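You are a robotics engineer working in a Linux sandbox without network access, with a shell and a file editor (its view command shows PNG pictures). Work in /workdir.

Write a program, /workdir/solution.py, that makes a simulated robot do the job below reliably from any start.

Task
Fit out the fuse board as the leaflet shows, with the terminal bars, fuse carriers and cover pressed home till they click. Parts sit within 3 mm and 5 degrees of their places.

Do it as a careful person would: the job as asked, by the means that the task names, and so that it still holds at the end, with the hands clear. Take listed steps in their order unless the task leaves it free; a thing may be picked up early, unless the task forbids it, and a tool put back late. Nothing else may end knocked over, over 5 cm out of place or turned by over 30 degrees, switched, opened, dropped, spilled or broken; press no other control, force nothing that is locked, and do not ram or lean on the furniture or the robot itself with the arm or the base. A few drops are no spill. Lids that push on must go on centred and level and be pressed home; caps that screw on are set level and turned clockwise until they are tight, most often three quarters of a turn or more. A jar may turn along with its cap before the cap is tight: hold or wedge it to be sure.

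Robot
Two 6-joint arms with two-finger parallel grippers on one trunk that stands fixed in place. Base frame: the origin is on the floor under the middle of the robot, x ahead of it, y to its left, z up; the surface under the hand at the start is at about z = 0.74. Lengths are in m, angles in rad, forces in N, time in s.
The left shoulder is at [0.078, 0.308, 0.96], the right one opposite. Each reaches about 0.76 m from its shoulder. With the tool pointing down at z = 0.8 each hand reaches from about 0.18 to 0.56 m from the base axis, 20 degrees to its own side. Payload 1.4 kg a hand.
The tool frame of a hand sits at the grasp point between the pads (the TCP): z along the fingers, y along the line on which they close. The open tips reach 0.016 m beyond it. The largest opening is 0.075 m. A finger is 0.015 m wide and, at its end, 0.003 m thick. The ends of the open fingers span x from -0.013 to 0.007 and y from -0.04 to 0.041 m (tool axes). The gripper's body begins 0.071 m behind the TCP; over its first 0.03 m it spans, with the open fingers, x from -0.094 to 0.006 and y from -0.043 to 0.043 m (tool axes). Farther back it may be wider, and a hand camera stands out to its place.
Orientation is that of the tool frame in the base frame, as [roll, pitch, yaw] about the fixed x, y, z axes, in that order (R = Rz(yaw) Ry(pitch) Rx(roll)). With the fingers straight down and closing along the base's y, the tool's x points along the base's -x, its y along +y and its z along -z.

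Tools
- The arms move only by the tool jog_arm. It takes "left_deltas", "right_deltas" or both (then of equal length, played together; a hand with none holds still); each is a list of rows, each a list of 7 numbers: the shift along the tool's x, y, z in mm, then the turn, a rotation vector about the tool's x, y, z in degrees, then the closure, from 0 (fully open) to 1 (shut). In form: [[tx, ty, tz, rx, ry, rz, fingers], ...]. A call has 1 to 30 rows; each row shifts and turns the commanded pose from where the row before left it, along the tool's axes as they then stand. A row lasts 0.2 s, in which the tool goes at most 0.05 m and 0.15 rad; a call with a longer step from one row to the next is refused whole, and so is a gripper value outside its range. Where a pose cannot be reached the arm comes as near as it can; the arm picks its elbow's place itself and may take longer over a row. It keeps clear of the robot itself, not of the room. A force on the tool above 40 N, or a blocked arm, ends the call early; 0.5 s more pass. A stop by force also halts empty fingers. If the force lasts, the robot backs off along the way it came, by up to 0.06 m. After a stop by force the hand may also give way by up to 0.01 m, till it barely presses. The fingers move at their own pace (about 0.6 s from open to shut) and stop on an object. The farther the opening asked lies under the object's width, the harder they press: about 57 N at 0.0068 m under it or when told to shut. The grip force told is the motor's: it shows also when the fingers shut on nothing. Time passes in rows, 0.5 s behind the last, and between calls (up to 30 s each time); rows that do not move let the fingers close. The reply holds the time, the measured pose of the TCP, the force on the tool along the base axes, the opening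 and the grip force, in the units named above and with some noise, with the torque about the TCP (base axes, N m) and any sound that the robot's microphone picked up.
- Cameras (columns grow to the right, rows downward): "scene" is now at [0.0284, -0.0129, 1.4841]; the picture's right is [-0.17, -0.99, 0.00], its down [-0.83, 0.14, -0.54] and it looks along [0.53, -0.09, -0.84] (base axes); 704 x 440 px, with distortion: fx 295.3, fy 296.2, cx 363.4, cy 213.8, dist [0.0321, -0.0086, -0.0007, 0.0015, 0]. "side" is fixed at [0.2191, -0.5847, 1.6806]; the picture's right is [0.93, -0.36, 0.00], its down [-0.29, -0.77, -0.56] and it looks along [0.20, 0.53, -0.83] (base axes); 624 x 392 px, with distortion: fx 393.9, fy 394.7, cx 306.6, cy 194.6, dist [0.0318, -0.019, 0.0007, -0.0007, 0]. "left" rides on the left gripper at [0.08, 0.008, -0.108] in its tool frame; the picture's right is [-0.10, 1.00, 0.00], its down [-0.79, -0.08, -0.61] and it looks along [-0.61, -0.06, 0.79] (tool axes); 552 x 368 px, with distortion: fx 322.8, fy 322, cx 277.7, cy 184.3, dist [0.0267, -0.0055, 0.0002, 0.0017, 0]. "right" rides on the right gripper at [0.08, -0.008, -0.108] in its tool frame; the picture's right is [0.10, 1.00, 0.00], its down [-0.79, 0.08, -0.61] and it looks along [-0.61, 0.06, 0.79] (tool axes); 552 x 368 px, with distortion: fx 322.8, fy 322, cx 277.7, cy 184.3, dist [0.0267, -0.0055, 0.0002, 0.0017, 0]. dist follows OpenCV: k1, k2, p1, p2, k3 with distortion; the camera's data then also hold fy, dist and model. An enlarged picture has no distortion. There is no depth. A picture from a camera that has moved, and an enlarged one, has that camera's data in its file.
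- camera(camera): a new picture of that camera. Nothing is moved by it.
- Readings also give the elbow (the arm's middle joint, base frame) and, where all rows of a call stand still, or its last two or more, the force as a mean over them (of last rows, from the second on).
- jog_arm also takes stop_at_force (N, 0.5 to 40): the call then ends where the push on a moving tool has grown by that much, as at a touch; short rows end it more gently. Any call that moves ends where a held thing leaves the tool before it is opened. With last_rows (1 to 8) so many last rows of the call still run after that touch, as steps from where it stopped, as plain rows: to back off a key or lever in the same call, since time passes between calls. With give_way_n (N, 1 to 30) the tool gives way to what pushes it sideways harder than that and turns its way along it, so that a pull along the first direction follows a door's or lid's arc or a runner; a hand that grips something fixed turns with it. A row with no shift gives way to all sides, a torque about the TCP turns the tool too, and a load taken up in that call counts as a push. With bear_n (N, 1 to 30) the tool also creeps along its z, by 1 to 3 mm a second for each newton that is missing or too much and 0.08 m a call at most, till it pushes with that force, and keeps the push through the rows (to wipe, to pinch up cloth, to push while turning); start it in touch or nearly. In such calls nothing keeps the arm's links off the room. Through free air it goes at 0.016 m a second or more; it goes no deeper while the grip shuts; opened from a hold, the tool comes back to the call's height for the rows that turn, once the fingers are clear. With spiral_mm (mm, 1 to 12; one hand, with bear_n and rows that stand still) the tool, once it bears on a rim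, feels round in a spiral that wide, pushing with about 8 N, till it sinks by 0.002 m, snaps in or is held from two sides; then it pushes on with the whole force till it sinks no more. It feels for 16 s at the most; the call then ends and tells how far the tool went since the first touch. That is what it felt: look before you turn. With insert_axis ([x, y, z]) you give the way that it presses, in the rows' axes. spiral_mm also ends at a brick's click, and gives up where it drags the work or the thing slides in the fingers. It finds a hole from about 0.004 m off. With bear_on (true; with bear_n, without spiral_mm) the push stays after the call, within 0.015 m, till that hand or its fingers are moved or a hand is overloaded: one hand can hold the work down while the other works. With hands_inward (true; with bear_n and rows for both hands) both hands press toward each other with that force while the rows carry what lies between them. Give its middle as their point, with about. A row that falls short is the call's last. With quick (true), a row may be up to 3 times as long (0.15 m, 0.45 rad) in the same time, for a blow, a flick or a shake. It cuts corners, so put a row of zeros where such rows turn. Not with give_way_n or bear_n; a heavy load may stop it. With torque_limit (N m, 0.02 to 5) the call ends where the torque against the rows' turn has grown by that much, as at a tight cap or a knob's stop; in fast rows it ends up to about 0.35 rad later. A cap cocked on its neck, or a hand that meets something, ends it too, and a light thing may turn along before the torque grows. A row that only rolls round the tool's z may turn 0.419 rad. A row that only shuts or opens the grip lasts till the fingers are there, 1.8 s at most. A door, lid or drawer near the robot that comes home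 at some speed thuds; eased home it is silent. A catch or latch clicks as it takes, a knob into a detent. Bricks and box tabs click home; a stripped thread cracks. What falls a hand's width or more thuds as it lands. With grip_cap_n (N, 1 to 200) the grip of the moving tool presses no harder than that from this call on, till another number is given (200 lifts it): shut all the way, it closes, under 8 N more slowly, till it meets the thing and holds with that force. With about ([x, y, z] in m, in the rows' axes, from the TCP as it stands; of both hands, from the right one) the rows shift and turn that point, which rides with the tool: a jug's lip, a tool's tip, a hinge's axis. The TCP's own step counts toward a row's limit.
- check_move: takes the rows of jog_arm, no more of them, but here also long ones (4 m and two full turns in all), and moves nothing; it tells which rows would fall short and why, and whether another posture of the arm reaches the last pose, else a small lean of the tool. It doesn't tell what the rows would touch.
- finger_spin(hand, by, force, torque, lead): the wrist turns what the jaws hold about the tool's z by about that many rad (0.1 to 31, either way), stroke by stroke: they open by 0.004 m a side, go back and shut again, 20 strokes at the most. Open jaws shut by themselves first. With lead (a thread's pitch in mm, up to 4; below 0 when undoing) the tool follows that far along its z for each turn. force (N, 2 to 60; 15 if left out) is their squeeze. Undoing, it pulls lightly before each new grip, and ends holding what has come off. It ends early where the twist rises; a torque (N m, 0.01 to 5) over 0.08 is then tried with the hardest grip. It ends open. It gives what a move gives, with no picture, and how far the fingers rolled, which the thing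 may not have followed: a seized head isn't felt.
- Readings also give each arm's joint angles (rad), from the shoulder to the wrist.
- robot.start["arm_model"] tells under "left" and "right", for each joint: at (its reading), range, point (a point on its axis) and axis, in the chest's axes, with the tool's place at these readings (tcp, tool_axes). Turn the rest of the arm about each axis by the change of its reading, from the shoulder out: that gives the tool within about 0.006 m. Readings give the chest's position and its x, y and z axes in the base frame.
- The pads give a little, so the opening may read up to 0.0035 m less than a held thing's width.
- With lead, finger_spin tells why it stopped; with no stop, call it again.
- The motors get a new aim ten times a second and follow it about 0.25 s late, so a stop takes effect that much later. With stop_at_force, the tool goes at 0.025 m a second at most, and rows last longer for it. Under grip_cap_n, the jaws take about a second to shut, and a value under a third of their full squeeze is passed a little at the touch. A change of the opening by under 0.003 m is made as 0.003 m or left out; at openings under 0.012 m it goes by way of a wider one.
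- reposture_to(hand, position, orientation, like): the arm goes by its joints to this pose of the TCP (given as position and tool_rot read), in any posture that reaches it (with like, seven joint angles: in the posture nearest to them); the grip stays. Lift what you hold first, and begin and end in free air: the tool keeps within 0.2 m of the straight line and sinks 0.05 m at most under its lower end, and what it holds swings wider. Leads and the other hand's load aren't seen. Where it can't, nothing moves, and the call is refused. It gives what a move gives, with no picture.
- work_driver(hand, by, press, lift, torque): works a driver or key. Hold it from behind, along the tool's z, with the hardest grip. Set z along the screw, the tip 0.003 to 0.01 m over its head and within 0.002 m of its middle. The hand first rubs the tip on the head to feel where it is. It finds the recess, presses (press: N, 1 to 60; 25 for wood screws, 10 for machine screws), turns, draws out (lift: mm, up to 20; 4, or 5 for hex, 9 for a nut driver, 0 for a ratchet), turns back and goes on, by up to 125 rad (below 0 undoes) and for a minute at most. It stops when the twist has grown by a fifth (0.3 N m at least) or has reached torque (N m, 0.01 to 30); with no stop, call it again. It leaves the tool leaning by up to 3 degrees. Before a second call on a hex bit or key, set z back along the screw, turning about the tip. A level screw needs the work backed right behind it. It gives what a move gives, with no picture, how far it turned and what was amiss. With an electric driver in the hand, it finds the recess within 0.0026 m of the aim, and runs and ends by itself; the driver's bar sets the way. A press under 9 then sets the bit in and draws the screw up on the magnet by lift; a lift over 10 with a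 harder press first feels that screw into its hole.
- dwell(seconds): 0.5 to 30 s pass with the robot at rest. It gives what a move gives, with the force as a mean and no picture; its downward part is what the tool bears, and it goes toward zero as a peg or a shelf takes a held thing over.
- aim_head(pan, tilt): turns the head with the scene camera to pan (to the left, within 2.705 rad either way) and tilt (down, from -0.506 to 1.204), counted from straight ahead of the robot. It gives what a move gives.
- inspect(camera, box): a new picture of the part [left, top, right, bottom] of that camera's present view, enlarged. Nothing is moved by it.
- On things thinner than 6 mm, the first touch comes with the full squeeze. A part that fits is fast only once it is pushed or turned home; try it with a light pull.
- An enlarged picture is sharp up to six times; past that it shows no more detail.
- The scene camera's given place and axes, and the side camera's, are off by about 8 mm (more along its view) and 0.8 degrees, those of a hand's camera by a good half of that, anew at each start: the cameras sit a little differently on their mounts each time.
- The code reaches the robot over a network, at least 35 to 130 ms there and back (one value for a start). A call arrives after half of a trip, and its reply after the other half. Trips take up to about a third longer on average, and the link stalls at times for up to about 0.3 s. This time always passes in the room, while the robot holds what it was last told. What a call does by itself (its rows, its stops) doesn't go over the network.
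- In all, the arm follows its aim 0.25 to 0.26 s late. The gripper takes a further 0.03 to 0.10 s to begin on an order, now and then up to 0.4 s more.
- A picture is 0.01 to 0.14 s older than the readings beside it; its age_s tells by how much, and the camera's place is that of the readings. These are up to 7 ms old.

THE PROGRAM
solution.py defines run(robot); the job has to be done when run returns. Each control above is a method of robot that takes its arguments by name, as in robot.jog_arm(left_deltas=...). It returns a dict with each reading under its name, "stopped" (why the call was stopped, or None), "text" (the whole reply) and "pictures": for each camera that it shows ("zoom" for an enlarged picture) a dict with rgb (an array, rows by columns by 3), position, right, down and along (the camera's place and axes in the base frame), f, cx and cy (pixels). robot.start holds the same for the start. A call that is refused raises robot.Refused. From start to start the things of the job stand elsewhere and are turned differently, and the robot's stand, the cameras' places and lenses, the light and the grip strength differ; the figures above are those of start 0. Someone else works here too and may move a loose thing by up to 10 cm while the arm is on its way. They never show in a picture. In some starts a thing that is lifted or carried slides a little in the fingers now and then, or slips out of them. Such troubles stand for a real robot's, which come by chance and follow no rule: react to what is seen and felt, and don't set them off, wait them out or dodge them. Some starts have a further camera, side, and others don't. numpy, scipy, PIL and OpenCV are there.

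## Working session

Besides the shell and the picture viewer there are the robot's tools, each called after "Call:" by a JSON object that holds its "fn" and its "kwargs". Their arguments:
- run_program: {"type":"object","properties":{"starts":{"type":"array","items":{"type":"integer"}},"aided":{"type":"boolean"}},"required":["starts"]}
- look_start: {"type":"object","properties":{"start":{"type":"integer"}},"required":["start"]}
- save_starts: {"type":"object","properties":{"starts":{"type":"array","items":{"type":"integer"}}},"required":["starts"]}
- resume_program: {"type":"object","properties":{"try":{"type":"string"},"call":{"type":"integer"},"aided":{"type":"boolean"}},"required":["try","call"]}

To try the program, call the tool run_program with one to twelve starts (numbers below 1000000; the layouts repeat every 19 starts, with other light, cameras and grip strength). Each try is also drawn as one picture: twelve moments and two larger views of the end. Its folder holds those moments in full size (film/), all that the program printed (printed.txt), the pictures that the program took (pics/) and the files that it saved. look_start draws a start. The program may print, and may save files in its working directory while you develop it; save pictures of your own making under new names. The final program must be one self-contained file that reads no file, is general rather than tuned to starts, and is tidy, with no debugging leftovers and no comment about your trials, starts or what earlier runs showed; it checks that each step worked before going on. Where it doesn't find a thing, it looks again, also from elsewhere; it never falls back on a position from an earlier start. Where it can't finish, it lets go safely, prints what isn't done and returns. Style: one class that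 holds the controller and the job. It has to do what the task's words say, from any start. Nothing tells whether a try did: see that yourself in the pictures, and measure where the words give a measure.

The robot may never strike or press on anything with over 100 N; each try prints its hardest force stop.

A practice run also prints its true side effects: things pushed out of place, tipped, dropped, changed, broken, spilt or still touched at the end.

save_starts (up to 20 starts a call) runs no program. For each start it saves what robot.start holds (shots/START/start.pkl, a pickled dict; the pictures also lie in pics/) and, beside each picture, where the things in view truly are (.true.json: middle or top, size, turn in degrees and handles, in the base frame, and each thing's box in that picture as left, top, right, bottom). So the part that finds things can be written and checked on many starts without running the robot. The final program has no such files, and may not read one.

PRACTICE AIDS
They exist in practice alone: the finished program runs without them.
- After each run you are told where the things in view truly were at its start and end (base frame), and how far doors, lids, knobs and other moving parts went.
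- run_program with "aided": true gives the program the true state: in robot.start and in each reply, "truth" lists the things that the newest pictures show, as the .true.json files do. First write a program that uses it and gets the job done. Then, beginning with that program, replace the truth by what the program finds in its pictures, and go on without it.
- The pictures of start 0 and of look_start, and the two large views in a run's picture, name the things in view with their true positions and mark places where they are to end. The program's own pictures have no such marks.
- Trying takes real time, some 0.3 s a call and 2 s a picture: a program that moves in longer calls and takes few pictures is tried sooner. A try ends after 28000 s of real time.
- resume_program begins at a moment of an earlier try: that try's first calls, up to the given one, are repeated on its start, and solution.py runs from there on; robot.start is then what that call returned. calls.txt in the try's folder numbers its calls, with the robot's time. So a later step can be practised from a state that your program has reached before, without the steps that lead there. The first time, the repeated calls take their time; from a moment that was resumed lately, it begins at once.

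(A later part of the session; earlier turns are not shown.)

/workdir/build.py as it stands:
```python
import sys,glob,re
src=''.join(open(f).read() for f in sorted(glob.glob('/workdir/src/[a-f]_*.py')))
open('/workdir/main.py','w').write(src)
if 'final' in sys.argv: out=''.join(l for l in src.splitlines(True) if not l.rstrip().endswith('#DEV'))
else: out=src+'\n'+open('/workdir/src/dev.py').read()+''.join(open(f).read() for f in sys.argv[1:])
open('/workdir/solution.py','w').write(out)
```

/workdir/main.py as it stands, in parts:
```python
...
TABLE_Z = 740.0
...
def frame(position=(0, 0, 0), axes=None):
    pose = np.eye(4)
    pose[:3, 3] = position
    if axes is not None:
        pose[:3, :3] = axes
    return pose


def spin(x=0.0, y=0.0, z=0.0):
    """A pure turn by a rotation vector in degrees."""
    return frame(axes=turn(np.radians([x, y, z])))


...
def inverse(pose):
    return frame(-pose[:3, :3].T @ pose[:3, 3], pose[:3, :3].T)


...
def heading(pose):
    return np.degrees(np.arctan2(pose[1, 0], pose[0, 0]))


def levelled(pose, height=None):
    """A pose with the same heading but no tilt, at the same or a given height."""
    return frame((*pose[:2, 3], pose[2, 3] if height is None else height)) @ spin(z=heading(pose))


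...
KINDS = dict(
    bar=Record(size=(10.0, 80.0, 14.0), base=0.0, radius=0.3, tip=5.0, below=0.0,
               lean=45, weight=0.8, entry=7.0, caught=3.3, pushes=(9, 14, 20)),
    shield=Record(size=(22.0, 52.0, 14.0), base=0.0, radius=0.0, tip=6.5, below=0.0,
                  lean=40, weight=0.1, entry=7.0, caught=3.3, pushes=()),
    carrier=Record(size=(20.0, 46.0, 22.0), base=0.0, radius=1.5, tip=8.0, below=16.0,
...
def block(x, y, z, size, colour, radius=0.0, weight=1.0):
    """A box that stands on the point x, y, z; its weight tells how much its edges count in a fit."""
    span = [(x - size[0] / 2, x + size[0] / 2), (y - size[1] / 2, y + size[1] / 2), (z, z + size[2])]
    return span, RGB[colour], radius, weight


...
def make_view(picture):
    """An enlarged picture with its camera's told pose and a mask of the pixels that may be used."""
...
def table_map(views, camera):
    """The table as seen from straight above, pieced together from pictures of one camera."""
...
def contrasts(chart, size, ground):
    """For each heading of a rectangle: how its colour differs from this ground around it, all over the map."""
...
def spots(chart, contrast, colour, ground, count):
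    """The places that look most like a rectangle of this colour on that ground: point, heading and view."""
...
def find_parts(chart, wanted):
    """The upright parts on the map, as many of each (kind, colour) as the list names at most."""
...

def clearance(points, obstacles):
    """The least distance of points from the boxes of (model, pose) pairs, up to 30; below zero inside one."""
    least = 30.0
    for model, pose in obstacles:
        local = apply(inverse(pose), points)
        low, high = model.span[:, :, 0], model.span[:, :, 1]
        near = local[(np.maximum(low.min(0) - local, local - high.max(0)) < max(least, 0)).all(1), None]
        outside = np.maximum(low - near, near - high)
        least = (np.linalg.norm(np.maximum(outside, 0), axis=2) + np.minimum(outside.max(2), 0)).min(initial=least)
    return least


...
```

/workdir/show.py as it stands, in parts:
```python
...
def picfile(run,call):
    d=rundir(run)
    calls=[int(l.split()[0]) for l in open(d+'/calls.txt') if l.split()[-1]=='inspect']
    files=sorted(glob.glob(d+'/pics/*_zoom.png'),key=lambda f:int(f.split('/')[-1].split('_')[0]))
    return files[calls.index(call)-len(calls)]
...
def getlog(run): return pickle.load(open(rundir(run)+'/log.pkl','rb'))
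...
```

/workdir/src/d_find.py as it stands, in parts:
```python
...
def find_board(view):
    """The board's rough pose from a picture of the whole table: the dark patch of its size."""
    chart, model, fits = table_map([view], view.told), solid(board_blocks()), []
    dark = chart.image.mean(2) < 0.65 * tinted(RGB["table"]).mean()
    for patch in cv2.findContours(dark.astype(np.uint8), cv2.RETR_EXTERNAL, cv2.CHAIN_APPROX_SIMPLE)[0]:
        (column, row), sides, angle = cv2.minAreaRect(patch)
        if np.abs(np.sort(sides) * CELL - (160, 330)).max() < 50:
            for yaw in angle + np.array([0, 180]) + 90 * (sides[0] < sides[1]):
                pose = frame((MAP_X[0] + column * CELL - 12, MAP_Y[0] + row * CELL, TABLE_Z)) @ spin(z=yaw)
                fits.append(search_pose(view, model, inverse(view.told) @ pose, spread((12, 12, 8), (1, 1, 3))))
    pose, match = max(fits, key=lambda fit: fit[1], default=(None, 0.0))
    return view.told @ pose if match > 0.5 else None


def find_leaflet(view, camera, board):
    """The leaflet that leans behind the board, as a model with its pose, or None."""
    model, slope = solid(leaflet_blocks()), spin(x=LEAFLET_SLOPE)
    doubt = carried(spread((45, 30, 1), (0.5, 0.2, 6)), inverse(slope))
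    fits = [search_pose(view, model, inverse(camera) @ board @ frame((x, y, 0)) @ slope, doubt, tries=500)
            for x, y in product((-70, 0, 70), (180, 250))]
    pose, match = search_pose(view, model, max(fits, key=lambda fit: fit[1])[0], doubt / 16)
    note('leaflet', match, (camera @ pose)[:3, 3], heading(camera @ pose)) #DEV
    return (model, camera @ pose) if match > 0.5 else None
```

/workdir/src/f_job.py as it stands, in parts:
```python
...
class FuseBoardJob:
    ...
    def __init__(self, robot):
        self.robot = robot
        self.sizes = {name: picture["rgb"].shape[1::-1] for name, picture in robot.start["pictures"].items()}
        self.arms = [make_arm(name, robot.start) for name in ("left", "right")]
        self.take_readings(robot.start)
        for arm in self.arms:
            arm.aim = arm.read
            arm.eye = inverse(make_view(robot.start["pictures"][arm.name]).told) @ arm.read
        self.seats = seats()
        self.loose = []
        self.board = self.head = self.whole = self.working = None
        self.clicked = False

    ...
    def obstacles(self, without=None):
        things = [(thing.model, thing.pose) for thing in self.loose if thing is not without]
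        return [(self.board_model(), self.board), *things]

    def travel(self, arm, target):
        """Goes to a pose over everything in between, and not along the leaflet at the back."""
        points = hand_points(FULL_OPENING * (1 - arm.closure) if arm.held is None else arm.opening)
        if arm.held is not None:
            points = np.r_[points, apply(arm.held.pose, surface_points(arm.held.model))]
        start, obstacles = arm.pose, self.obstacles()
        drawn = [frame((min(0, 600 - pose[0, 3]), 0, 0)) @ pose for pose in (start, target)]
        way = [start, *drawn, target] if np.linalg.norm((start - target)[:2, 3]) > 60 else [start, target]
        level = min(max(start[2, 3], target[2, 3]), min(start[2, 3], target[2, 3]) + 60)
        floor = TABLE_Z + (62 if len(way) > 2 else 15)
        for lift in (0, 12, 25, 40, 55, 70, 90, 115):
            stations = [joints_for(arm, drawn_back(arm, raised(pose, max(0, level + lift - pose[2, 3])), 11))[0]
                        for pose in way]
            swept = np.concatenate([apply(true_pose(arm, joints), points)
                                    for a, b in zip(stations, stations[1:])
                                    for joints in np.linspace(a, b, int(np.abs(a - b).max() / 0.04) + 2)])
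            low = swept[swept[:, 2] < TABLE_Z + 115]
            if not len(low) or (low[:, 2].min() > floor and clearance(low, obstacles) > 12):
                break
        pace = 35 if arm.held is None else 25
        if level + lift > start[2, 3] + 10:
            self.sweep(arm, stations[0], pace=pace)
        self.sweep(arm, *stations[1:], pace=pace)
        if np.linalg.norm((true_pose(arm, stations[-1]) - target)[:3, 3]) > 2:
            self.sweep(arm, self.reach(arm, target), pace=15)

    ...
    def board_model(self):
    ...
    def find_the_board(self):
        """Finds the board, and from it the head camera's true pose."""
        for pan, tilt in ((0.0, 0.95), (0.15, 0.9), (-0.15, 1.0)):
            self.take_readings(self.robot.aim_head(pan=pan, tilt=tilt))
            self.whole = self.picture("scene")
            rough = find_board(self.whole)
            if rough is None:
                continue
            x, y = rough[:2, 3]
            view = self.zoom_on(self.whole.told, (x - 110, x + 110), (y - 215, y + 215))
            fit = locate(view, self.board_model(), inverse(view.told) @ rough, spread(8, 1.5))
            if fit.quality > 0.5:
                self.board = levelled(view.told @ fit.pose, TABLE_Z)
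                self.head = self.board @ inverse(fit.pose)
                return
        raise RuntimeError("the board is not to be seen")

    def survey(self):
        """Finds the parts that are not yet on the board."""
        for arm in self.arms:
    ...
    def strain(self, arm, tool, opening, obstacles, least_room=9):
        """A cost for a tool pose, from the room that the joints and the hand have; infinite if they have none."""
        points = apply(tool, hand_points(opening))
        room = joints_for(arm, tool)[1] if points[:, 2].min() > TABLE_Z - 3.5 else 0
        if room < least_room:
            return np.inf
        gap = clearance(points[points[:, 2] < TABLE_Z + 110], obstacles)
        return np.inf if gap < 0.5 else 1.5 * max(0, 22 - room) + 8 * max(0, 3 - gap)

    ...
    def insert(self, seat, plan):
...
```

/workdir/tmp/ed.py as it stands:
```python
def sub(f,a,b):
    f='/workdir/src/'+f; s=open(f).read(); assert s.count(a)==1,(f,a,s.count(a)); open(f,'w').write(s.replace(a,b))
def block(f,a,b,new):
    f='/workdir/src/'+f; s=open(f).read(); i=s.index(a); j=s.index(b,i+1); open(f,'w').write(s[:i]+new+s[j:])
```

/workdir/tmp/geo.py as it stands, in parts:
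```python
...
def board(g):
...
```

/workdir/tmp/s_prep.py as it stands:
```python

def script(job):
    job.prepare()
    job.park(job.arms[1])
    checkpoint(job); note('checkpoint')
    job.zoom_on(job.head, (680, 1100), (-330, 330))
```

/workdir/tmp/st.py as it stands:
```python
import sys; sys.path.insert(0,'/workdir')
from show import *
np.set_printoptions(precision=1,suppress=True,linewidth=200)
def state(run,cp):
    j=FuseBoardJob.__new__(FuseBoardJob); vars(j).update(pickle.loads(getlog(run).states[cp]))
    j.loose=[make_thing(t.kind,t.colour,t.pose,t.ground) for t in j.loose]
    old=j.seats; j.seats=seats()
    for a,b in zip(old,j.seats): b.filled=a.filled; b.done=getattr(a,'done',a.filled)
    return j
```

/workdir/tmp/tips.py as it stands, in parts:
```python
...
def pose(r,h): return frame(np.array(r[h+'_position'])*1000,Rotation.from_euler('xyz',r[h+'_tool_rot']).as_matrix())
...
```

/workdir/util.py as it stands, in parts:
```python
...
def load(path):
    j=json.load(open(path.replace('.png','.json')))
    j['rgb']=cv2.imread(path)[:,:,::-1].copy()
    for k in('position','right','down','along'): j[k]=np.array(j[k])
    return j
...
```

View /workdir/tmp/a.png

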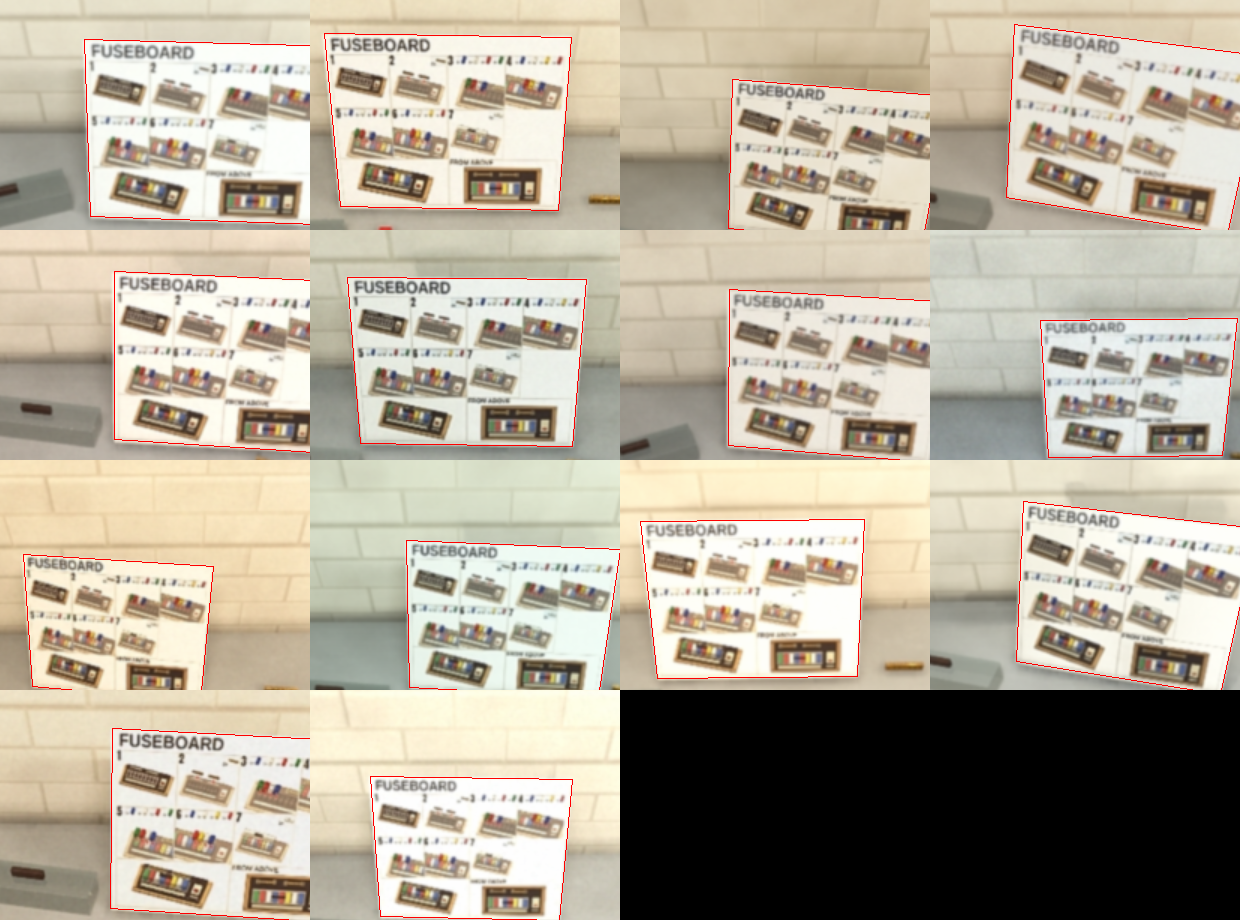

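```bash
cd /workdir && python3 - <<'E'
import sys; sys.path.insert(0,'tmp')
from ed import *
sub('f_job.py','self.board = self.head = self.whole = self.working = None','self.board = self.leaflet = self.head = self.whole = self.working = None')
sub('f_job.py','return [(self.board_model(), self.board), *things]','return [(self.board_model(), self.board), self.leaflet, *things]')
sub('f_job.py','''        """Finds the board, and from it the head camera's true pose."""''','''        """Finds the board, from it the head camera's true pose, and the leaflet behind it."""''')
sub('f_job.py','''                self.board = levelled(view.told @ fit.pose, TABLE_Z)
                self.head = self.board @ inverse(fit.pose)
                return
        raise RuntimeError("the board is not to be seen")''','''                board = levelled(view.told @ fit.pose, TABLE_Z)
                self.head = board @ inverse(fit.pose)
                self.leaflet = find_leaflet(self.whole, self.head, board)
                if self.leaflet is not None:
                    self.board = board
                    return
        raise RuntimeError("the board and its leaflet are not to be seen")''')
sub('f_job.py','''            low = swept[swept[:, 2] < TABLE_Z + 115]
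            if not len(low) or (low[:, 2].min() > floor and clearance(low, obstacles) > 12):''','''            if swept[:, 2].min() > floor and clearance(swept, obstacles) > 12:''')
sub('f_job.py','clearance(points[points[:, 2] < TABLE_Z + 110], obstacles)','clearance(points, obstacles)')
sub('d_find.py','match > 0.5 else None\n\n\n' if False else '(model, camera @ pose) if match > 0.5 else None','(model, camera @ pose) if match > 0.45 else None')
E
python3 build.py tmp/s_prep.py
```

```text
(no output)
```

Call:
{"fn": "run_program", "kwargs": {"starts": [48,49,50,51,52,53,54,55,56]}}

```text
start 48: the program ran to its end; ended at 84 s after 40 calls; force stops 0; side effects: none; picture: runs/028_start48/film.png
truly, at the start (base frame, m): green fuse shield middle [0.416, 0.286, 0.747], turned -72.0 degrees; red fuse shield middle [0.589, 0.334, 0.747], turned -90.0 degrees; white fuse shield middle [0.428, 0.402, 0.747], turned -89.0 degrees; blue fuse shield middle [0.334, 0.128, 0.747], turned -61.0 degrees; red fuse shield middle [0.489, 0.275, 0.747], turned -113.0 degrees; yellow fuse shield middle [0.576, 0.278, 0.747], turned -92.0 degrees; white fuse shield middle [0.582, 0.419, 0.747], turned -114.0 degrees; blue fuse shield middle [0.664, 0.19, 0.747], turned -121.0 degrees; green fuse carrier middle [0.346, -0.343, 0.767], turned -122.0 degrees; red fuse carrier middle [0.428, -0.21, 0.767], turned -122.0 degrees; white fuse carrier middle [0.469, -0.297, 0.767], turned -122.0 degrees; blue fuse carrier middle [0.374, -0.299, 0.767], turned -122.0 degrees; red fuse carrier middle [0.414, -0.385, 0.767], turned -122.0 degrees; yellow fuse carrier middle [0.496, -0.252, 0.767], turned -122.0 degrees; white fuse carrier middle [0.401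, -0.255, 0.767], turned -122.0 degrees; blue fuse carrier middle [0.442, -0.341, 0.767], turned -122.0 degrees
truly, at the end (base frame, m): green fuse shield middle [0.416, 0.286, 0.747], turned -72.0 degrees; red fuse shield middle [0.589, 0.334, 0.747], turned -90.0 degrees; white fuse shield middle [0.428, 0.402, 0.747], turned -89.0 degrees; blue fuse shield middle [0.334, 0.128, 0.747], turned -61.0 degrees; red fuse shield middle [0.489, 0.275, 0.747], turned -113.0 degrees; yellow fuse shield middle [0.576, 0.278, 0.747], turned -92.0 degrees; white fuse shield middle [0.582, 0.419, 0.747], turned -114.0 degrees; blue fuse shield middle [0.664, 0.19, 0.747], turned -121.0 degrees; green fuse carrier middle [0.346, -0.343, 0.767], turned -122.0 degrees; red fuse carrier middle [0.428, -0.21, 0.767], turned -122.0 degrees; white fuse carrier middle [0.469, -0.297, 0.767], turned -122.0 degrees; blue fuse carrier middle [0.374, -0.299, 0.767], turned -122.0 degrees; red fuse carrier middle [0.414, -0.385, 0.767], turned -122.0 degrees; yellow fuse carrier middle [0.496, -0.252, 0.767], turned -122.0 degrees; white fuse carrier middle [0.401, -0.255, 0.767], turned -122.0 degrees; blue fuse carrier middle [0.442, -0.341, 0.767], turned -122.0 degrees

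start 49: the program ran to its end; ended at 80 s after 39 calls; force stops 0; side effects: none; picture: runs/028_start49/film.png
truly, at the start (base frame, m): green fuse shield middle [0.395, 0.228, 0.747], turned -70.0 degrees; red fuse shield middle [0.565, 0.344, 0.747], turned -92.0 degrees; white fuse shield middle [0.381, 0.398, 0.747], turned -102.0 degrees; blue fuse shield middle [0.466, 0.237, 0.747], turned -94.0 degrees; red fuse shield middle [0.549, 0.296, 0.747], turned -106.0 degrees; yellow fuse shield middle [0.415, 0.296, 0.747], turned -89.0 degrees; white fuse shield middle [0.512, 0.433, 0.747], turned -111.0 degrees; blue fuse shield middle [0.546, 0.235, 0.747], turned -83.0 degrees; green fuse carrier middle [0.377, -0.398, 0.767], turned -76.0 degrees; red fuse carrier middle [0.34, -0.247, 0.767], turned -76.0 degrees; white fuse carrier middle [0.43, -0.278, 0.767], turned -76.0 degrees; blue fuse carrier middle [0.365, -0.348, 0.767], turned -76.0 degrees; red fuse carrier middle [0.455, -0.379, 0.767], turned -76.0 degrees; yellow fuse carrier middle [0.418, -0.228, 0.767], turned -76.0 degrees; white fuse carrier middle [0.352, -0.297, 0.767], turned -76.0 degrees; blue fuse carrier middle [0.443, -0.329, 0.767], turned -76.0 degrees
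truly, at the end (base frame, m): green fuse shield middle [0.395, 0.228, 0.747], turned -70.0 degrees; red fuse shield middle [0.565, 0.344, 0.747], turned -92.0 degrees; white fuse shield middle [0.381, 0.398, 0.747], turned -102.0 degrees; blue fuse shield middle [0.466, 0.237, 0.747], turned -94.0 degrees; red fuse shield middle [0.549, 0.296, 0.747], turned -106.0 degrees; yellow fuse shield middle [0.415, 0.296, 0.747], turned -89.0 degrees; white fuse shield middle [0.512, 0.433, 0.747], turned -111.0 degrees; blue fuse shield middle [0.546, 0.235, 0.747], turned -83.0 degrees; green fuse carrier middle [0.377, -0.398, 0.767], turned -76.0 degrees; red fuse carrier middle [0.34, -0.247, 0.767], turned -76.0 degrees; white fuse carrier middle [0.43, -0.278, 0.767], turned -76.0 degrees; blue fuse carrier middle [0.365, -0.348, 0.767], turned -76.0 degrees; red fuse carrier middle [0.455, -0.379, 0.767], turned -76.0 degrees; yellow fuse carrier middle [0.418, -0.228, 0.767], turned -76.0 degrees; white fuse carrier middle [0.352, -0.297, 0.767], turned -76.0 degrees; blue fuse carrier middle [0.443, -0.329, 0.767], turned -76.0 degrees

start 50: the program ran to its end; ended at 79 s after 39 calls; force stops 0; side effects: none; picture: runs/028_start50/film.png
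truly, at the start (base frame, m): green fuse shield middle [0.374, 0.182, 0.747], turned -119.0 degrees; red fuse shield middle [0.636, 0.235, 0.747], turned -126.0 degrees; white fuse shield middle [0.377, 0.415, 0.747], turned -113.0 degrees; blue fuse shield middle [0.49, 0.277, 0.747], turned -94.0 degrees; red fuse shield middle [0.638, 0.317, 0.747], turned -120.0 degrees; yellow fuse shield middle [0.372, 0.351, 0.747], turned -116.0 degrees; white fuse shield middle [0.59, 0.416, 0.747], turned -89.0 degrees; blue fuse shield middle [0.518, 0.217, 0.747], turned -79.0 degrees; green fuse carrier middle [0.351, -0.374, 0.767], turned -104.0 degrees; red fuse carrier middle [0.387, -0.223, 0.767], turned -104.0 degrees; white fuse carrier middle [0.453, -0.292, 0.767], turned -104.0 degrees; blue fuse carrier middle [0.363, -0.324, 0.767], turned -104.0 degrees; red fuse carrier middle [0.428, -0.393, 0.767], turned -104.0 degrees; yellow fuse carrier middle [0.465, -0.242, 0.767], turned -104.0 degrees; white fuse carrier middle [0.375, -0.273, 0.767], turned -104.0 degrees; blue fuse carrier middle [0.441, -0.343, 0.767], turned -104.0 degrees
truly, at the end (base frame, m): green fuse shield middle [0.374, 0.182, 0.747], turned -119.0 degrees; red fuse shield middle [0.636, 0.235, 0.747], turned -126.0 degrees; white fuse shield middle [0.377, 0.415, 0.747], turned -113.0 degrees; blue fuse shield middle [0.49, 0.277, 0.747], turned -94.0 degrees; red fuse shield middle [0.638, 0.317, 0.747], turned -120.0 degrees; yellow fuse shield middle [0.372, 0.351, 0.747], turned -116.0 degrees; white fuse shield middle [0.59, 0.416, 0.747], turned -89.0 degrees; blue fuse shield middle [0.518, 0.217, 0.747], turned -79.0 degrees; green fuse carrier middle [0.351, -0.374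, 0.767], turned -104.0 degrees; red fuse carrier middle [0.387, -0.223, 0.767], turned -104.0 degrees; white fuse carrier middle [0.453, -0.292, 0.767], turned -104.0 degrees; blue fuse carrier middle [0.363, -0.324, 0.767], turned -104.0 degrees; red fuse carrier middle [0.428, -0.393, 0.767], turned -104.0 degrees; yellow fuse carrier middle [0.465, -0.242, 0.767], turned -104.0 degrees; white fuse carrier middle [0.375, -0.273, 0.767], turned -104.0 degrees; blue fuse carrier middle [0.441, -0.343, 0.767], turned -104.0 degrees

start 51: the program ran to its end; ended at 80 s after 39 calls; force stops 0; side effects: none; picture: runs/028_start51/film.png
truly, at the start (base frame, m): green fuse shield middle [0.466, 0.294, 0.747], turned -74.0 degrees; red fuse shield middle [0.586, 0.337, 0.747], turned -88.0 degrees; white fuse shield middle [0.391, 0.362, 0.747], turned -106.0 degrees; blue fuse shield middle [0.392, 0.253, 0.747], turned -122.0 degrees; red fuse shield middle [0.465, 0.214, 0.747], turned -100.0 degrees; yellow fuse shield middle [0.485, 0.386, 0.747], turned -116.0 degrees; white fuse shield middle [0.587, 0.389, 0.747], turned -95.0 degrees; blue fuse shield middle [0.564, 0.22, 0.747], turned -89.0 degrees; green fuse carrier middle [0.372, -0.409, 0.767], turned -105.0 degrees; red fuse carrier middle [0.412, -0.258, 0.767], turned -105.0 degrees; white fuse carrier middle [0.476, -0.329, 0.767], turned -105.0 degrees; blue fuse carrier middle [0.386, -0.359, 0.767], turned -105.0 degrees; red fuse carrier middle [0.45, -0.429, 0.767], turned -105.0 degrees; yellow fuse carrier middle [0.489, -0.278, 0.767], turned -105.0 degrees; white fuse carrier middle [0.399, -0.309, 0.767], turned -105.0 degrees; blue fuse carrier middle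 [0.463, -0.379, 0.767], turned -105.0 degrees
truly, at the end (base frame, m): green fuse shield middle [0.466, 0.294, 0.747], turned -74.0 degrees; red fuse shield middle [0.586, 0.337, 0.747], turned -88.0 degrees; white fuse shield middle [0.391, 0.362, 0.747], turned -106.0 degrees; blue fuse shield middle [0.392, 0.253, 0.747], turned -122.0 degrees; red fuse shield middle [0.465, 0.214, 0.747], turned -100.0 degrees; yellow fuse shield middle [0.485, 0.386, 0.747], turned -116.0 degrees; white fuse shield middle [0.587, 0.389, 0.747], turned -95.0 degrees; blue fuse shield middle [0.564, 0.22, 0.747], turned -89.0 degrees; green fuse carrier middle [0.372, -0.409, 0.767], turned -105.0 degrees; red fuse carrier middle [0.412, -0.258, 0.767], turned -105.0 degrees; white fuse carrier middle [0.476, -0.329, 0.767], turned -105.0 degrees; blue fuse carrier middle [0.386, -0.359, 0.767], turned -105.0 degrees; red fuse carrier middle [0.45, -0.429, 0.767], turned -105.0 degrees; yellow fuse carrier middle [0.489, -0.278, 0.767], turned -105.0 degrees; white fuse carrier middle [0.399, -0.309, 0.767], turned -105.0 degrees; blue fuse carrier middle [0.463, -0.379, 0.767], turned -105.0 degrees

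start 52: the program ran to its end; ended at 79 s after 39 calls; force stops 0; side effects: none; picture: runs/028_start52/film.png
truly, at the start (base frame, m): green fuse shield middle [0.336, 0.272, 0.747], turned -98.0 degrees; red fuse shield middle [0.553, 0.347, 0.747], turned -84.0 degrees; white fuse shield middle [0.523, 0.445, 0.747], turned -96.0 degrees; blue fuse shield middle [0.459, 0.284, 0.747], turned -110.0 degrees; red fuse shield middle [0.491, 0.215, 0.747], turned -89.0 degrees; yellow fuse shield middle [0.462, 0.372, 0.747], turned -77.0 degrees; white fuse shield middle [0.61, 0.432, 0.747], turned -75.0 degrees; blue fuse shield middle [0.589, 0.224, 0.747], turned -114.0 degrees; green fuse carrier middle [0.515, -0.423, 0.767], turned -79.0 degrees; red fuse carrier middle [0.486, -0.27, 0.767], turned -79.0 degrees; white fuse carrier middle [0.574, -0.306, 0.767], turned -79.0 degrees; blue fuse carrier middle [0.505, -0.372, 0.767], turned -79.0 degrees; red fuse carrier middle [0.593, -0.408, 0.767], turned -79.0 degrees; yellow fuse carrier middle [0.564, -0.255, 0.767], turned -79.0 degrees; white fuse carrier middle [0.495, -0.321, 0.767], turned -79.0 degrees; blue fuse carrier middle [0.584, -0.357, 0.767], turned -79.0 degrees
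truly, at the end (base frame, m): green fuse shield middle [0.336, 0.272, 0.747], turned -98.0 degrees; red fuse shield middle [0.553, 0.347, 0.747], turned -84.0 degrees; white fuse shield middle [0.523, 0.445, 0.747], turned -96.0 degrees; blue fuse shield middle [0.459, 0.284, 0.747], turned -110.0 degrees; red fuse shield middle [0.491, 0.215, 0.747], turned -89.0 degrees; yellow fuse shield middle [0.462, 0.372, 0.747], turned -77.0 degrees; white fuse shield middle [0.61, 0.432, 0.747], turned -75.0 degrees; blue fuse shield middle [0.589, 0.224, 0.747], turned -114.0 degrees; green fuse carrier middle [0.515, -0.423, 0.767], turned -79.0 degrees; red fuse carrier middle [0.486, -0.27, 0.767], turned -79.0 degrees; white fuse carrier middle [0.574, -0.306, 0.767], turned -79.0 degrees; blue fuse carrier middle [0.505, -0.372, 0.767], turned -79.0 degrees; red fuse carrier middle [0.593, -0.408, 0.767], turned -79.0 degrees; yellow fuse carrier middle [0.564, -0.255, 0.767], turned -79.0 degrees; white fuse carrier middle [0.495, -0.321, 0.767], turned -79.0 degrees; blue fuse carrier middle [0.584, -0.357, 0.767], turned -79.0 degrees

start 53: the program ran to its end; ended at 79 s after 39 calls; force stops 0; side effects: none; picture: runs/028_start53/film.png
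truly, at the start (base frame, m): green fuse shield middle [0.382, 0.214, 0.747], turned -57.0 degrees; red fuse shield middle [0.558, 0.336, 0.747], turned -68.0 degrees; white fuse shield middle [0.47, 0.29, 0.747], turned -62.0 degrees; blue fuse shield middle [0.463, 0.224, 0.747], turned -97.0 degrees; red fuse shield middle [0.589, 0.283, 0.747], turned -75.0 degrees; yellow fuse shield middle [0.374, 0.329, 0.747], turned -116.0 degrees; white fuse shield middle [0.514, 0.42, 0.747], turned -113.0 degrees; blue fuse shield middle [0.556, 0.227, 0.747], turned -71.0 degrees; green fuse carrier middle [0.34, -0.331, 0.767], turned -118.0 degrees; red fuse carrier middle [0.413, -0.193, 0.767], turned -118.0 degrees; white fuse carrier middle [0.459, -0.277, 0.767], turned -118.0 degrees; blue fuse carrier middle [0.364, -0.285, 0.767], turned -118.0 degrees; red fuse carrier middle [0.41, -0.368, 0.767], turned -118.0 degrees; yellow fuse carrier middle [0.484, -0.231, 0.767], turned -118.0 degrees; white fuse carrier middle [0.389, -0.239, 0.767], turned -118.0 degrees; blue fuse carrier middle [0.435, -0.322, 0.767], turned -118.0 degrees
truly, at the end (base frame, m): green fuse shield middle [0.382, 0.214, 0.747], turned -57.0 degrees; red fuse shield middle [0.558, 0.336, 0.747], turned -68.0 degrees; white fuse shield middle [0.47, 0.29, 0.747], turned -62.0 degrees; blue fuse shield middle [0.463, 0.224, 0.747], turned -97.0 degrees; red fuse shield middle [0.589, 0.283, 0.747], turned -75.0 degrees; yellow fuse shield middle [0.374, 0.329, 0.747], turned -116.0 degrees; white fuse shield middle [0.514, 0.42, 0.747], turned -113.0 degrees; blue fuse shield middle [0.556, 0.227, 0.747], turned -71.0 degrees; green fuse carrier middle [0.34, -0.331, 0.767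], turned -118.0 degrees; red fuse carrier middle [0.413, -0.193, 0.767], turned -118.0 degrees; white fuse carrier middle [0.459, -0.277, 0.767], turned -118.0 degrees; blue fuse carrier middle [0.364, -0.285, 0.767], turned -118.0 degrees; red fuse carrier middle [0.41, -0.368, 0.767], turned -118.0 degrees; yellow fuse carrier middle [0.484, -0.231, 0.767], turned -118.0 degrees; white fuse carrier middle [0.389, -0.239, 0.767], turned -118.0 degrees; blue fuse carrier middle [0.435, -0.322, 0.767], turned -118.0 degrees

start 54: the program ran to its end; ended at 86 s after 41 calls; force stops 0; side effects: none; picture: runs/028_start54/film.png
truly, at the start (base frame, m): green fuse shield middle [0.396, 0.202, 0.747], turned -81.0 degrees; red fuse shield middle [0.588, 0.346, 0.747], turned -80.0 degrees; white fuse shield middle [0.399, 0.262, 0.747], turned -79.0 degrees; blue fuse shield middle [0.385, 0.151, 0.747], turned -74.0 degrees; red fuse shield middle [0.484, 0.208, 0.747], turned -85.0 degrees; yellow fuse shield middle [0.487, 0.278, 0.747], turned -73.0 degrees; white fuse shield middle [0.525, 0.409, 0.747], turned -112.0 degrees; blue fuse shield middle [0.576, 0.248, 0.747], turned -59.0 degrees; green fuse carrier middle [0.499, -0.428, 0.767], turned -68.0 degrees; red fuse carrier middle [0.442, -0.283, 0.767], turned -68.0 degrees; white fuse carrier middle [0.535, -0.302, 0.767], turned -68.0 degrees; blue fuse carrier middle [0.48, -0.38, 0.767], turned -68.0 degrees; red fuse carrier middle [0.574, -0.398, 0.767], turned -68.0 degrees; yellow fuse carrier middle [0.516, -0.253, 0.767], turned -68.0 degrees; white fuse carrier middle [0.461, -0.331, 0.767], turned -68.0 degrees; blue fuse carrier middle [0.555, -0.35, 0.767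], turned -68.0 degrees
truly, at the end (base frame, m): green fuse shield middle [0.396, 0.202, 0.747], turned -81.0 degrees; red fuse shield middle [0.588, 0.346, 0.747], turned -80.0 degrees; white fuse shield middle [0.399, 0.262, 0.747], turned -79.0 degrees; blue fuse shield middle [0.385, 0.151, 0.747], turned -74.0 degrees; red fuse shield middle [0.484, 0.208, 0.747], turned -85.0 degrees; yellow fuse shield middle [0.487, 0.278, 0.747], turned -73.0 degrees; white fuse shield middle [0.525, 0.409, 0.747], turned -112.0 degrees; blue fuse shield middle [0.576, 0.248, 0.747], turned -59.0 degrees; green fuse carrier middle [0.499, -0.428, 0.767], turned -68.0 degrees; red fuse carrier middle [0.442, -0.283, 0.767], turned -68.0 degrees; white fuse carrier middle [0.535, -0.302, 0.767], turned -68.0 degrees; blue fuse carrier middle [0.48, -0.38, 0.767], turned -68.0 degrees; red fuse carrier middle [0.574, -0.398, 0.767], turned -68.0 degrees; yellow fuse carrier middle [0.516, -0.253, 0.767], turned -68.0 degrees; white fuse carrier middle [0.461, -0.331, 0.767], turned -68.0 degrees; blue fuse carrier middle [0.555, -0.35, 0.767], turned -68.0 degrees

start 55: the program ran to its end; ended at 79 s after 39 calls; force stops 0; side effects: none; picture: runs/028_start55/film.png
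truly, at the start (base frame, m): green fuse shield middle [0.383, 0.224, 0.747], turned -62.0 degrees; red fuse shield middle [0.547, 0.34, 0.747], turned -92.0 degrees; white fuse shield middle [0.398, 0.381, 0.747], turned -71.0 degrees; blue fuse shield middle [0.375, 0.134, 0.747], turned -123.0 degrees; red fuse shield middle [0.687, 0.164, 0.747], turned -115.0 degrees; yellow fuse shield middle [0.474, 0.302, 0.747], turned -79.0 degrees; white fuse shield middle [0.554, 0.412, 0.747], turned -126.0 degrees; blue fuse shield middle [0.545, 0.249, 0.747], turned -78.0 degrees; green fuse carrier middle [0.504, -0.41, 0.767], turned -69.0 degrees; red fuse carrier middle [0.449, -0.264, 0.767], turned -69.0 degrees; white fuse carrier middle [0.542, -0.284, 0.767], turned -69.0 degrees; blue fuse carrier middle [0.486, -0.361, 0.767], turned -69.0 degrees; red fuse carrier middle [0.579, -0.382, 0.767], turned -69.0 degrees; yellow fuse carrier middle [0.524, -0.236, 0.767], turned -69.0 degrees; white fuse carrier middle [0.467, -0.313, 0.767], turned -69.0 degrees; blue fuse carrier middle [0.561, -0.333, 0.767], turned -69.0 degrees
truly, at the end (base frame, m): green fuse shield middle [0.383, 0.224, 0.747], turned -62.0 degrees; red fuse shield middle [0.547, 0.34, 0.747], turned -92.0 degrees; white fuse shield middle [0.398, 0.381, 0.747], turned -71.0 degrees; blue fuse shield middle [0.375, 0.134, 0.747], turned -123.0 degrees; red fuse shield middle [0.687, 0.164, 0.747], turned -115.0 degrees; yellow fuse shield middle [0.474, 0.302, 0.747], turned -79.0 degrees; white fuse shield middle [0.554, 0.412, 0.747], turned -126.0 degrees; blue fuse shield middle [0.545, 0.249, 0.747], turned -78.0 degrees; green fuse carrier middle [0.504, -0.41, 0.767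], turned -69.0 degrees; red fuse carrier middle [0.449, -0.264, 0.767], turned -69.0 degrees; white fuse carrier middle [0.542, -0.284, 0.767], turned -69.0 degrees; blue fuse carrier middle [0.486, -0.361, 0.767], turned -69.0 degrees; red fuse carrier middle [0.579, -0.382, 0.767], turned -69.0 degrees; yellow fuse carrier middle [0.524, -0.236, 0.767], turned -69.0 degrees; white fuse carrier middle [0.467, -0.313, 0.767], turned -69.0 degrees; blue fuse carrier middle [0.561, -0.333, 0.767], turned -69.0 degrees

start 56: the program ran to its end; ended at 80 s after 39 calls; force stops 0; side effects: none; picture: runs/028_start56/film.png
truly, at the start (base frame, m): green fuse shield middle [0.395, 0.204, 0.747], turned -76.0 degrees; red fuse shield middle [0.551, 0.335, 0.747], turned -84.0 degrees; white fuse shield middle [0.439, 0.407, 0.747], turned -110.0 degrees; blue fuse shield middle [0.458, 0.26, 0.747], turned -74.0 degrees; red fuse shield middle [0.538, 0.288, 0.747], turned -104.0 degrees; yellow fuse shield middle [0.46, 0.317, 0.747], turned -102.0 degrees; white fuse shield middle [0.539, 0.418, 0.747], turned -83.0 degrees; blue fuse shield middle [0.504, 0.214, 0.747], turned -86.0 degrees; green fuse carrier middle [0.46, -0.389, 0.767], turned -84.0 degrees; red fuse carrier middle [0.445, -0.234, 0.767], turned -84.0 degrees; white fuse carrier middle [0.53, -0.278, 0.767], turned -84.0 degrees; blue fuse carrier middle [0.455, -0.337, 0.767], turned -84.0 degrees; red fuse carrier middle [0.54, -0.381, 0.767], turned -84.0 degrees; yellow fuse carrier middle [0.525, -0.226, 0.767], turned -84.0 degrees; white fuse carrier middle [0.45, -0.285, 0.767], turned -84.0 degrees; blue fuse carrier middle [0.535, -0.329, 0.767], turned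 -84.0 degrees
truly, at the end (base frame, m): green fuse shield middle [0.395, 0.204, 0.747], turned -76.0 degrees; red fuse shield middle [0.551, 0.335, 0.747], turned -84.0 degrees; white fuse shield middle [0.439, 0.407, 0.747], turned -110.0 degrees; blue fuse shield middle [0.458, 0.26, 0.747], turned -74.0 degrees; red fuse shield middle [0.538, 0.288, 0.747], turned -104.0 degrees; yellow fuse shield middle [0.46, 0.317, 0.747], turned -102.0 degrees; white fuse shield middle [0.539, 0.418, 0.747], turned -83.0 degrees; blue fuse shield middle [0.504, 0.214, 0.747], turned -86.0 degrees; green fuse carrier middle [0.46, -0.389, 0.767], turned -84.0 degrees; red fuse carrier middle [0.445, -0.234, 0.767], turned -84.0 degrees; white fuse carrier middle [0.53, -0.278, 0.767], turned -84.0 degrees; blue fuse carrier middle [0.455, -0.337, 0.767], turned -84.0 degrees; red fuse carrier middle [0.54, -0.381, 0.767], turned -84.0 degrees; yellow fuse carrier middle [0.525, -0.226, 0.767], turned -84.0 degrees; white fuse carrier middle [0.45, -0.285, 0.767], turned -84.0 degrees; blue fuse carrier middle [0.535, -0.329, 0.767], turned -84.0 degrees
```

```bash
cd /workdir
for d in runs/028_*; do echo $d $(grep -E "survey|eye|leaflet" $d/notes.txt | awk '{print $3,$4,$5,$6,$NF}' | tr '\n' ' ') $(grep " board " $d/notes.txt | awk '{print $4"/"$5}' | tr '\n' ' '); done
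cat > tmp/lay.py <<'E'
import sys; sys.path.insert(0,'/workdir'); sys.path.insert(0,'/workdir/tmp')
from st import *
import main,glob
main.note=lambda *a:None
def run_of(n): return f"{'027' if n<10 else '028'}_start{38+n}"
def layout(n):
    run=run_of(n); L=getlog(run); j=state(run,max(L.states))
    if not hasattr(j,'leaflet'):
        c=[int(l.split()[0]) for l in L.lines if ' survey ' in l][0]
        j.leaflet=find_leaflet(make_view(load(picfile(run,c-4))),j.head,j.board)
    return j
if __name__=='__main__':
    out={}
    for n in range(19):
        j=layout(n); out[n]=pickle.dumps(vars(j)); T=frame((540,0,740))@spin(z=-90)@inverse(j.board)
        f=lambda p:f'({(T@p)[0,3]:.0f},{(T@p)[1,3]:.0f},{(heading(T@p)+90)%180-90:.0f})'
        print(n,'board',j.board[:2,3],'bars',*[f(t.pose) for t in j.loose if t.kind=='bar'],'cover',*[f(t.pose) for t in j.loose if t.kind=='cover'],'leaf',f(j.leaflet[1]),'base',j.arms[0].error[12:15],j.arms[1].error[12:15])
    pickle.dump(out,open('tmp/lay2.pkl','wb'))
E
python3 tmp/lay.py
```

```text
runs/028_start48 eye [-7.4 -1.2 10.2 0.20 eye [1.4 -1.2 1.7 0.02 leaflet 0.71 [760.2 23.0 -92.47 survey 19 of 19 19 0.89/0.71 0.78/0.56 0.92/0.73 0.91/0.76 0.80/0.60 0.88/0.74
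runs/028_start49 eye [3.6 0.9 0.6 0.04 eye [2.5 -0.3 -7.5 0.11 leaflet 0.67 [760.5 -1.0 -85.94 survey 19 of 19 19 0.85/0.71 0.83/0.69 0.92/0.76 0.88/0.68 0.74/0.68 0.86/0.86
runs/028_start50 eye [-0.3 -0.3 5.1 0.05 eye [1.9 -2.2 -5.2 0.07 leaflet 0.69 [735.8 -71.5 -92.54 survey 19 of 19 19 0.90/0.72 0.80/0.67 0.92/0.77 0.88/0.75 0.85/0.63 0.86/0.80
runs/028_start51 eye [-0.4 1.3 -4.2 0.03 eye [-2.3 0.7 5.7 0.06 leaflet 0.65 [703.5 -91.6 -84.54 survey 19 of 19 19 0.88/0.70 0.79/0.60 0.93/0.61 0.90/0.79 0.76/0.72 0.84/0.84
runs/028_start52 eye [-0.8 2.6 10.1 0.14 eye [-4.8 1.0 2.0 0.05 leaflet 0.68 [704.1 -73.9 -96.19 survey 19 of 19 19 0.84/0.77 0.77/0.70 0.92/0.80 0.90/0.80 0.86/0.60 0.90/0.80
runs/028_start53 eye [-1.1 1.4 0.3 0.03 eye [3.8 -5.1 0.3 0.05 leaflet 0.65 [725.6 -59.7 -101.28 survey 19 of 19 19 0.89/0.66 0.82/0.67 0.91/0.79 0.90/0.83 0.85/0.67 0.88/0.83
runs/028_start54 eye [-4.6 1.5 4.2 0.06 eye [1.3 -3.2 2.4 0.03 leaflet 0.69 [741.6 35.5 -88.37 survey 19 of 19 19 0.89/0.79 0.84/0.63 0.92/0.77 0.87/0.81 0.78/0.63 0.85/0.82
runs/028_start55 eye [-1.2 1.5 -6.7 0.06 eye [-3.5 1.6 5.1 0.06 leaflet 0.69 [755.5 -2.9 -87.43 survey 19 of 19 19 0.86/0.78 0.80/0.67 0.93/0.78 0.92/0.78 0.83/0.60 0.85/0.81
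runs/028_start56 eye [5.3 -0.3 -0.2 0.04 eye [2.7 3.7 3.1 0.04 leaflet 0.69 [734.2 20.5 -91.72 survey 18 of 19 19 0.87/0.71 0.80/0.56 0.92/0.65 0.91/0.76 0.86/0.62 0.86/0.75
0 board [542.8   0.7] bars (639,-403,-33) (674,-192,4) cover (747,300,-71) leaf (724,-66,87) base [ 2.3  1.  -0.7] [-1.6  1.1  0.7]
1 board [535.7   1. ] bars (639,-232,-10) (779,-260,-0) cover (654,354,-88) leaf (761,53,89) base [9.8 0.3 0.6] [-11.5   4.2  -1.6]
2 board [532.9  13. ] bars (651,-380,7) (601,-285,-8) cover (677,332,70) leaf (725,-96,83) base [-12.5   7.1  -2.7] [-20.8  13.7  -3. ]
3 board [550.8  11.2] bars (593,-413,17) (600,-264,-4) cover (731,305,76) leaf (731,-43,77) base [-16.3  10.   -3.9] [19.4 10.2 -1.6]
4 board [556.9  -4. ] bars (666,-200,-29) (687,-381,-23) cover (774,259,81) leaf (728,-99,85) base [ 0.1 -8.4  2.4] [ 9.3  3.2 -1.3]
5 board [557.2   9.6] bars (590,-306,-28) (676,-219,-14) cover (666,327,84) leaf (743,12,88) base [29.1 -0.1 -0.9] [13.2 11.1 -0.9]
6 board [535.   -7.8] bars (709,-371,29) (672,-149,6) cover (725,305,-68) leaf (751,-82,82) base [-10.  -13.3  -1.2] [-13.6  -4.2  -1.5]
7 board [532.5 -11.4] bars (759,-347,-8) (695,-199,32) cover (638,331,-88) leaf (768,-80,-89) base [ 0.5 -6.8 -0.5] [ 2.1 -7.  -0.3]
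8 board [540.5  -7.9] bars (751,-267,-6) (662,-252,-1) cover (649,360,85) leaf (749,143,83) base [-16.7  -7.7  -4. ] [ 4.7 -7.9  0.6]
9 board [533.7  -0.6] bars (721,-341,-24) (654,-162,-22) cover (689,307,84) leaf (731,-58,85) base [-14.1  -4.5  -0.6] [-6.9  3.2 -0.3]
10 board [540.8  10.3] bars (646,-322,-9) (677,-181,-15) cover (672,352,88) leaf (760,11,87) base [-9.5  1.3 -2.2] [ 8.  10.6 -0.1]
11 board [543.4  -7.6] bars (642,-391,39) (549,-269,25) cover (665,272,-82) leaf (757,7,-86) base [-4.5 -6.5 -2. ] [-11.3  -5.4  -2.9]
12 board [538.    8.9] bars (569,-295,-11) (608,-414,12) cover (753,309,84) leaf (738,-81,87) base [-11.2   3.2  -1.5] [-6.5  8.5 -1.5]
13 board [522.2   1.9] bars (587,-392,-23) (602,-251,4) cover (698,308,88) leaf (720,-96,-85) base [-17.   -3.   -0.3] [-10.7  -4.6  -0.5]
14 board [530.4   5.9] bars (660,-239,-1) (657,-398,12) cover (720,276,66) leaf (713,-80,84) base [-23.4   5.7  -3.4] [-6.5  2.6 -0.3]
15 board [536.1  -5.1] bars (680,-393,23) (570,-283,7) cover (710,307,73) leaf (730,-54,79) base [-22.6  -5.9  -2.9] [-6.4 -2.7 -0.5]
16 board [538.7   0.7] bars (755,-356,-15) (721,-253,31) cover (680,350,-88) leaf (743,33,-89) base [ 8.3 -5.4 -0.8] [-7.2  1.9 -1.5]
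17 board [532.   -2.4] bars (670,-256,-17) (711,-358,26) cover (678,345,-81) leaf (763,-3,-88) base [-6.5 -6.3 -1.2] [-19.8  -5.4  -2.4]
18 board [532.9  -4.3] bars (689,-169,-23) (710,-342,13) cover (658,345,-86) leaf (741,24,88) base [-11.   -9.8  -1. ] [-17.4   0.5  -2.4]
```

```bash
cd /workdir && cat > tmp/surv2.py <<'E'
import sys; sys.path.insert(0,'/workdir/tmp')
from st import *
import main,glob
main.note=lambda *a:None
def chart(run,k=0):
    L=getlog(run); n=[int(l.split()[0]) for l in L.lines if ' survey ' in l][k]
    j=state(run,min(L.states)); return table_map([make_view(load(picfile(run,c))) for c in (n-2,n-1,n)],j.head),j
if __name__=='__main__':
  for run in sys.argv[1:]:
    ch,j=chart(run); wanted=[(s.kind,s.colour) for s in j.seats]
    ts=find_parts(ch,wanted); miss=list(wanted)
    for t in ts: miss.remove((t.kind,t.colour))
    print(run,'missing',miss,'weakest',[(t.kind,t.colour,t.info) for t in sorted(ts,key=lambda t:t.score)[:2]],'best reject',[(t.kind,t.colour,t.info,t.pose[:2,3]) for t in sorted([t for t in ch.found if all(np.linalg.norm(t.spot-u.spot)>20 for u in ts)],key=lambda t:-t.score)[:2]])
    if miss:
        k,c=miss[0]; g='wood' if k=='carrier' else 'table'
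        con=contrasts(ch,np.maximum(KINDS[k].size[:2],14),g); print([(p[:2],y) for p,y,v in spots(ch,con,c,g,6)])
        cv2.imwrite('tmp/a.png',ch.views[2].rgb[...,::-1].astype(np.uint8))
E
python3 build.py; python3 tmp/surv2.py 026_start20 028_start56
```

```text
026_start20 missing [('carrier', 'red')] weakest [('carrier', 'red', (0.68, 0.71)), ('carrier', 'yellow', (0.67, 0.85))] best reject [('shield', 'red', (0.61, 0.75), array([ 548.2, -419.5])), ('shield', 'white', (0.64, 0.43), array([673.4, 282.1]))]
[(array([ 444., -266.]), 96), (array([ 542., -416.]), 72), (array([ 472., -270.]), 84), (array([ 514., -412.]), 72), (array([486., 110.]), 0), (array([490., -48.]), 0)]
028_start56 missing [('carrier', 'red')] weakest [('carrier', 'red', (0.68, 0.77)), ('carrier', 'white', (0.7, 0.74))] best reject [('shield', 'red', (0.6, 0.72), array([ 555.4, -400.1])), ('shield', 'white', (0.57, 0.61), array([ 751.4, -183.9]))]
[(array([ 456., -248.]), 96), (array([ 550., -398.]), 72), (array([ 522., -392.]), 72), (array([ 484., -248.]), 84), (array([ 540., -150.]), 0), (array([ 428., -248.]), 96)]
```

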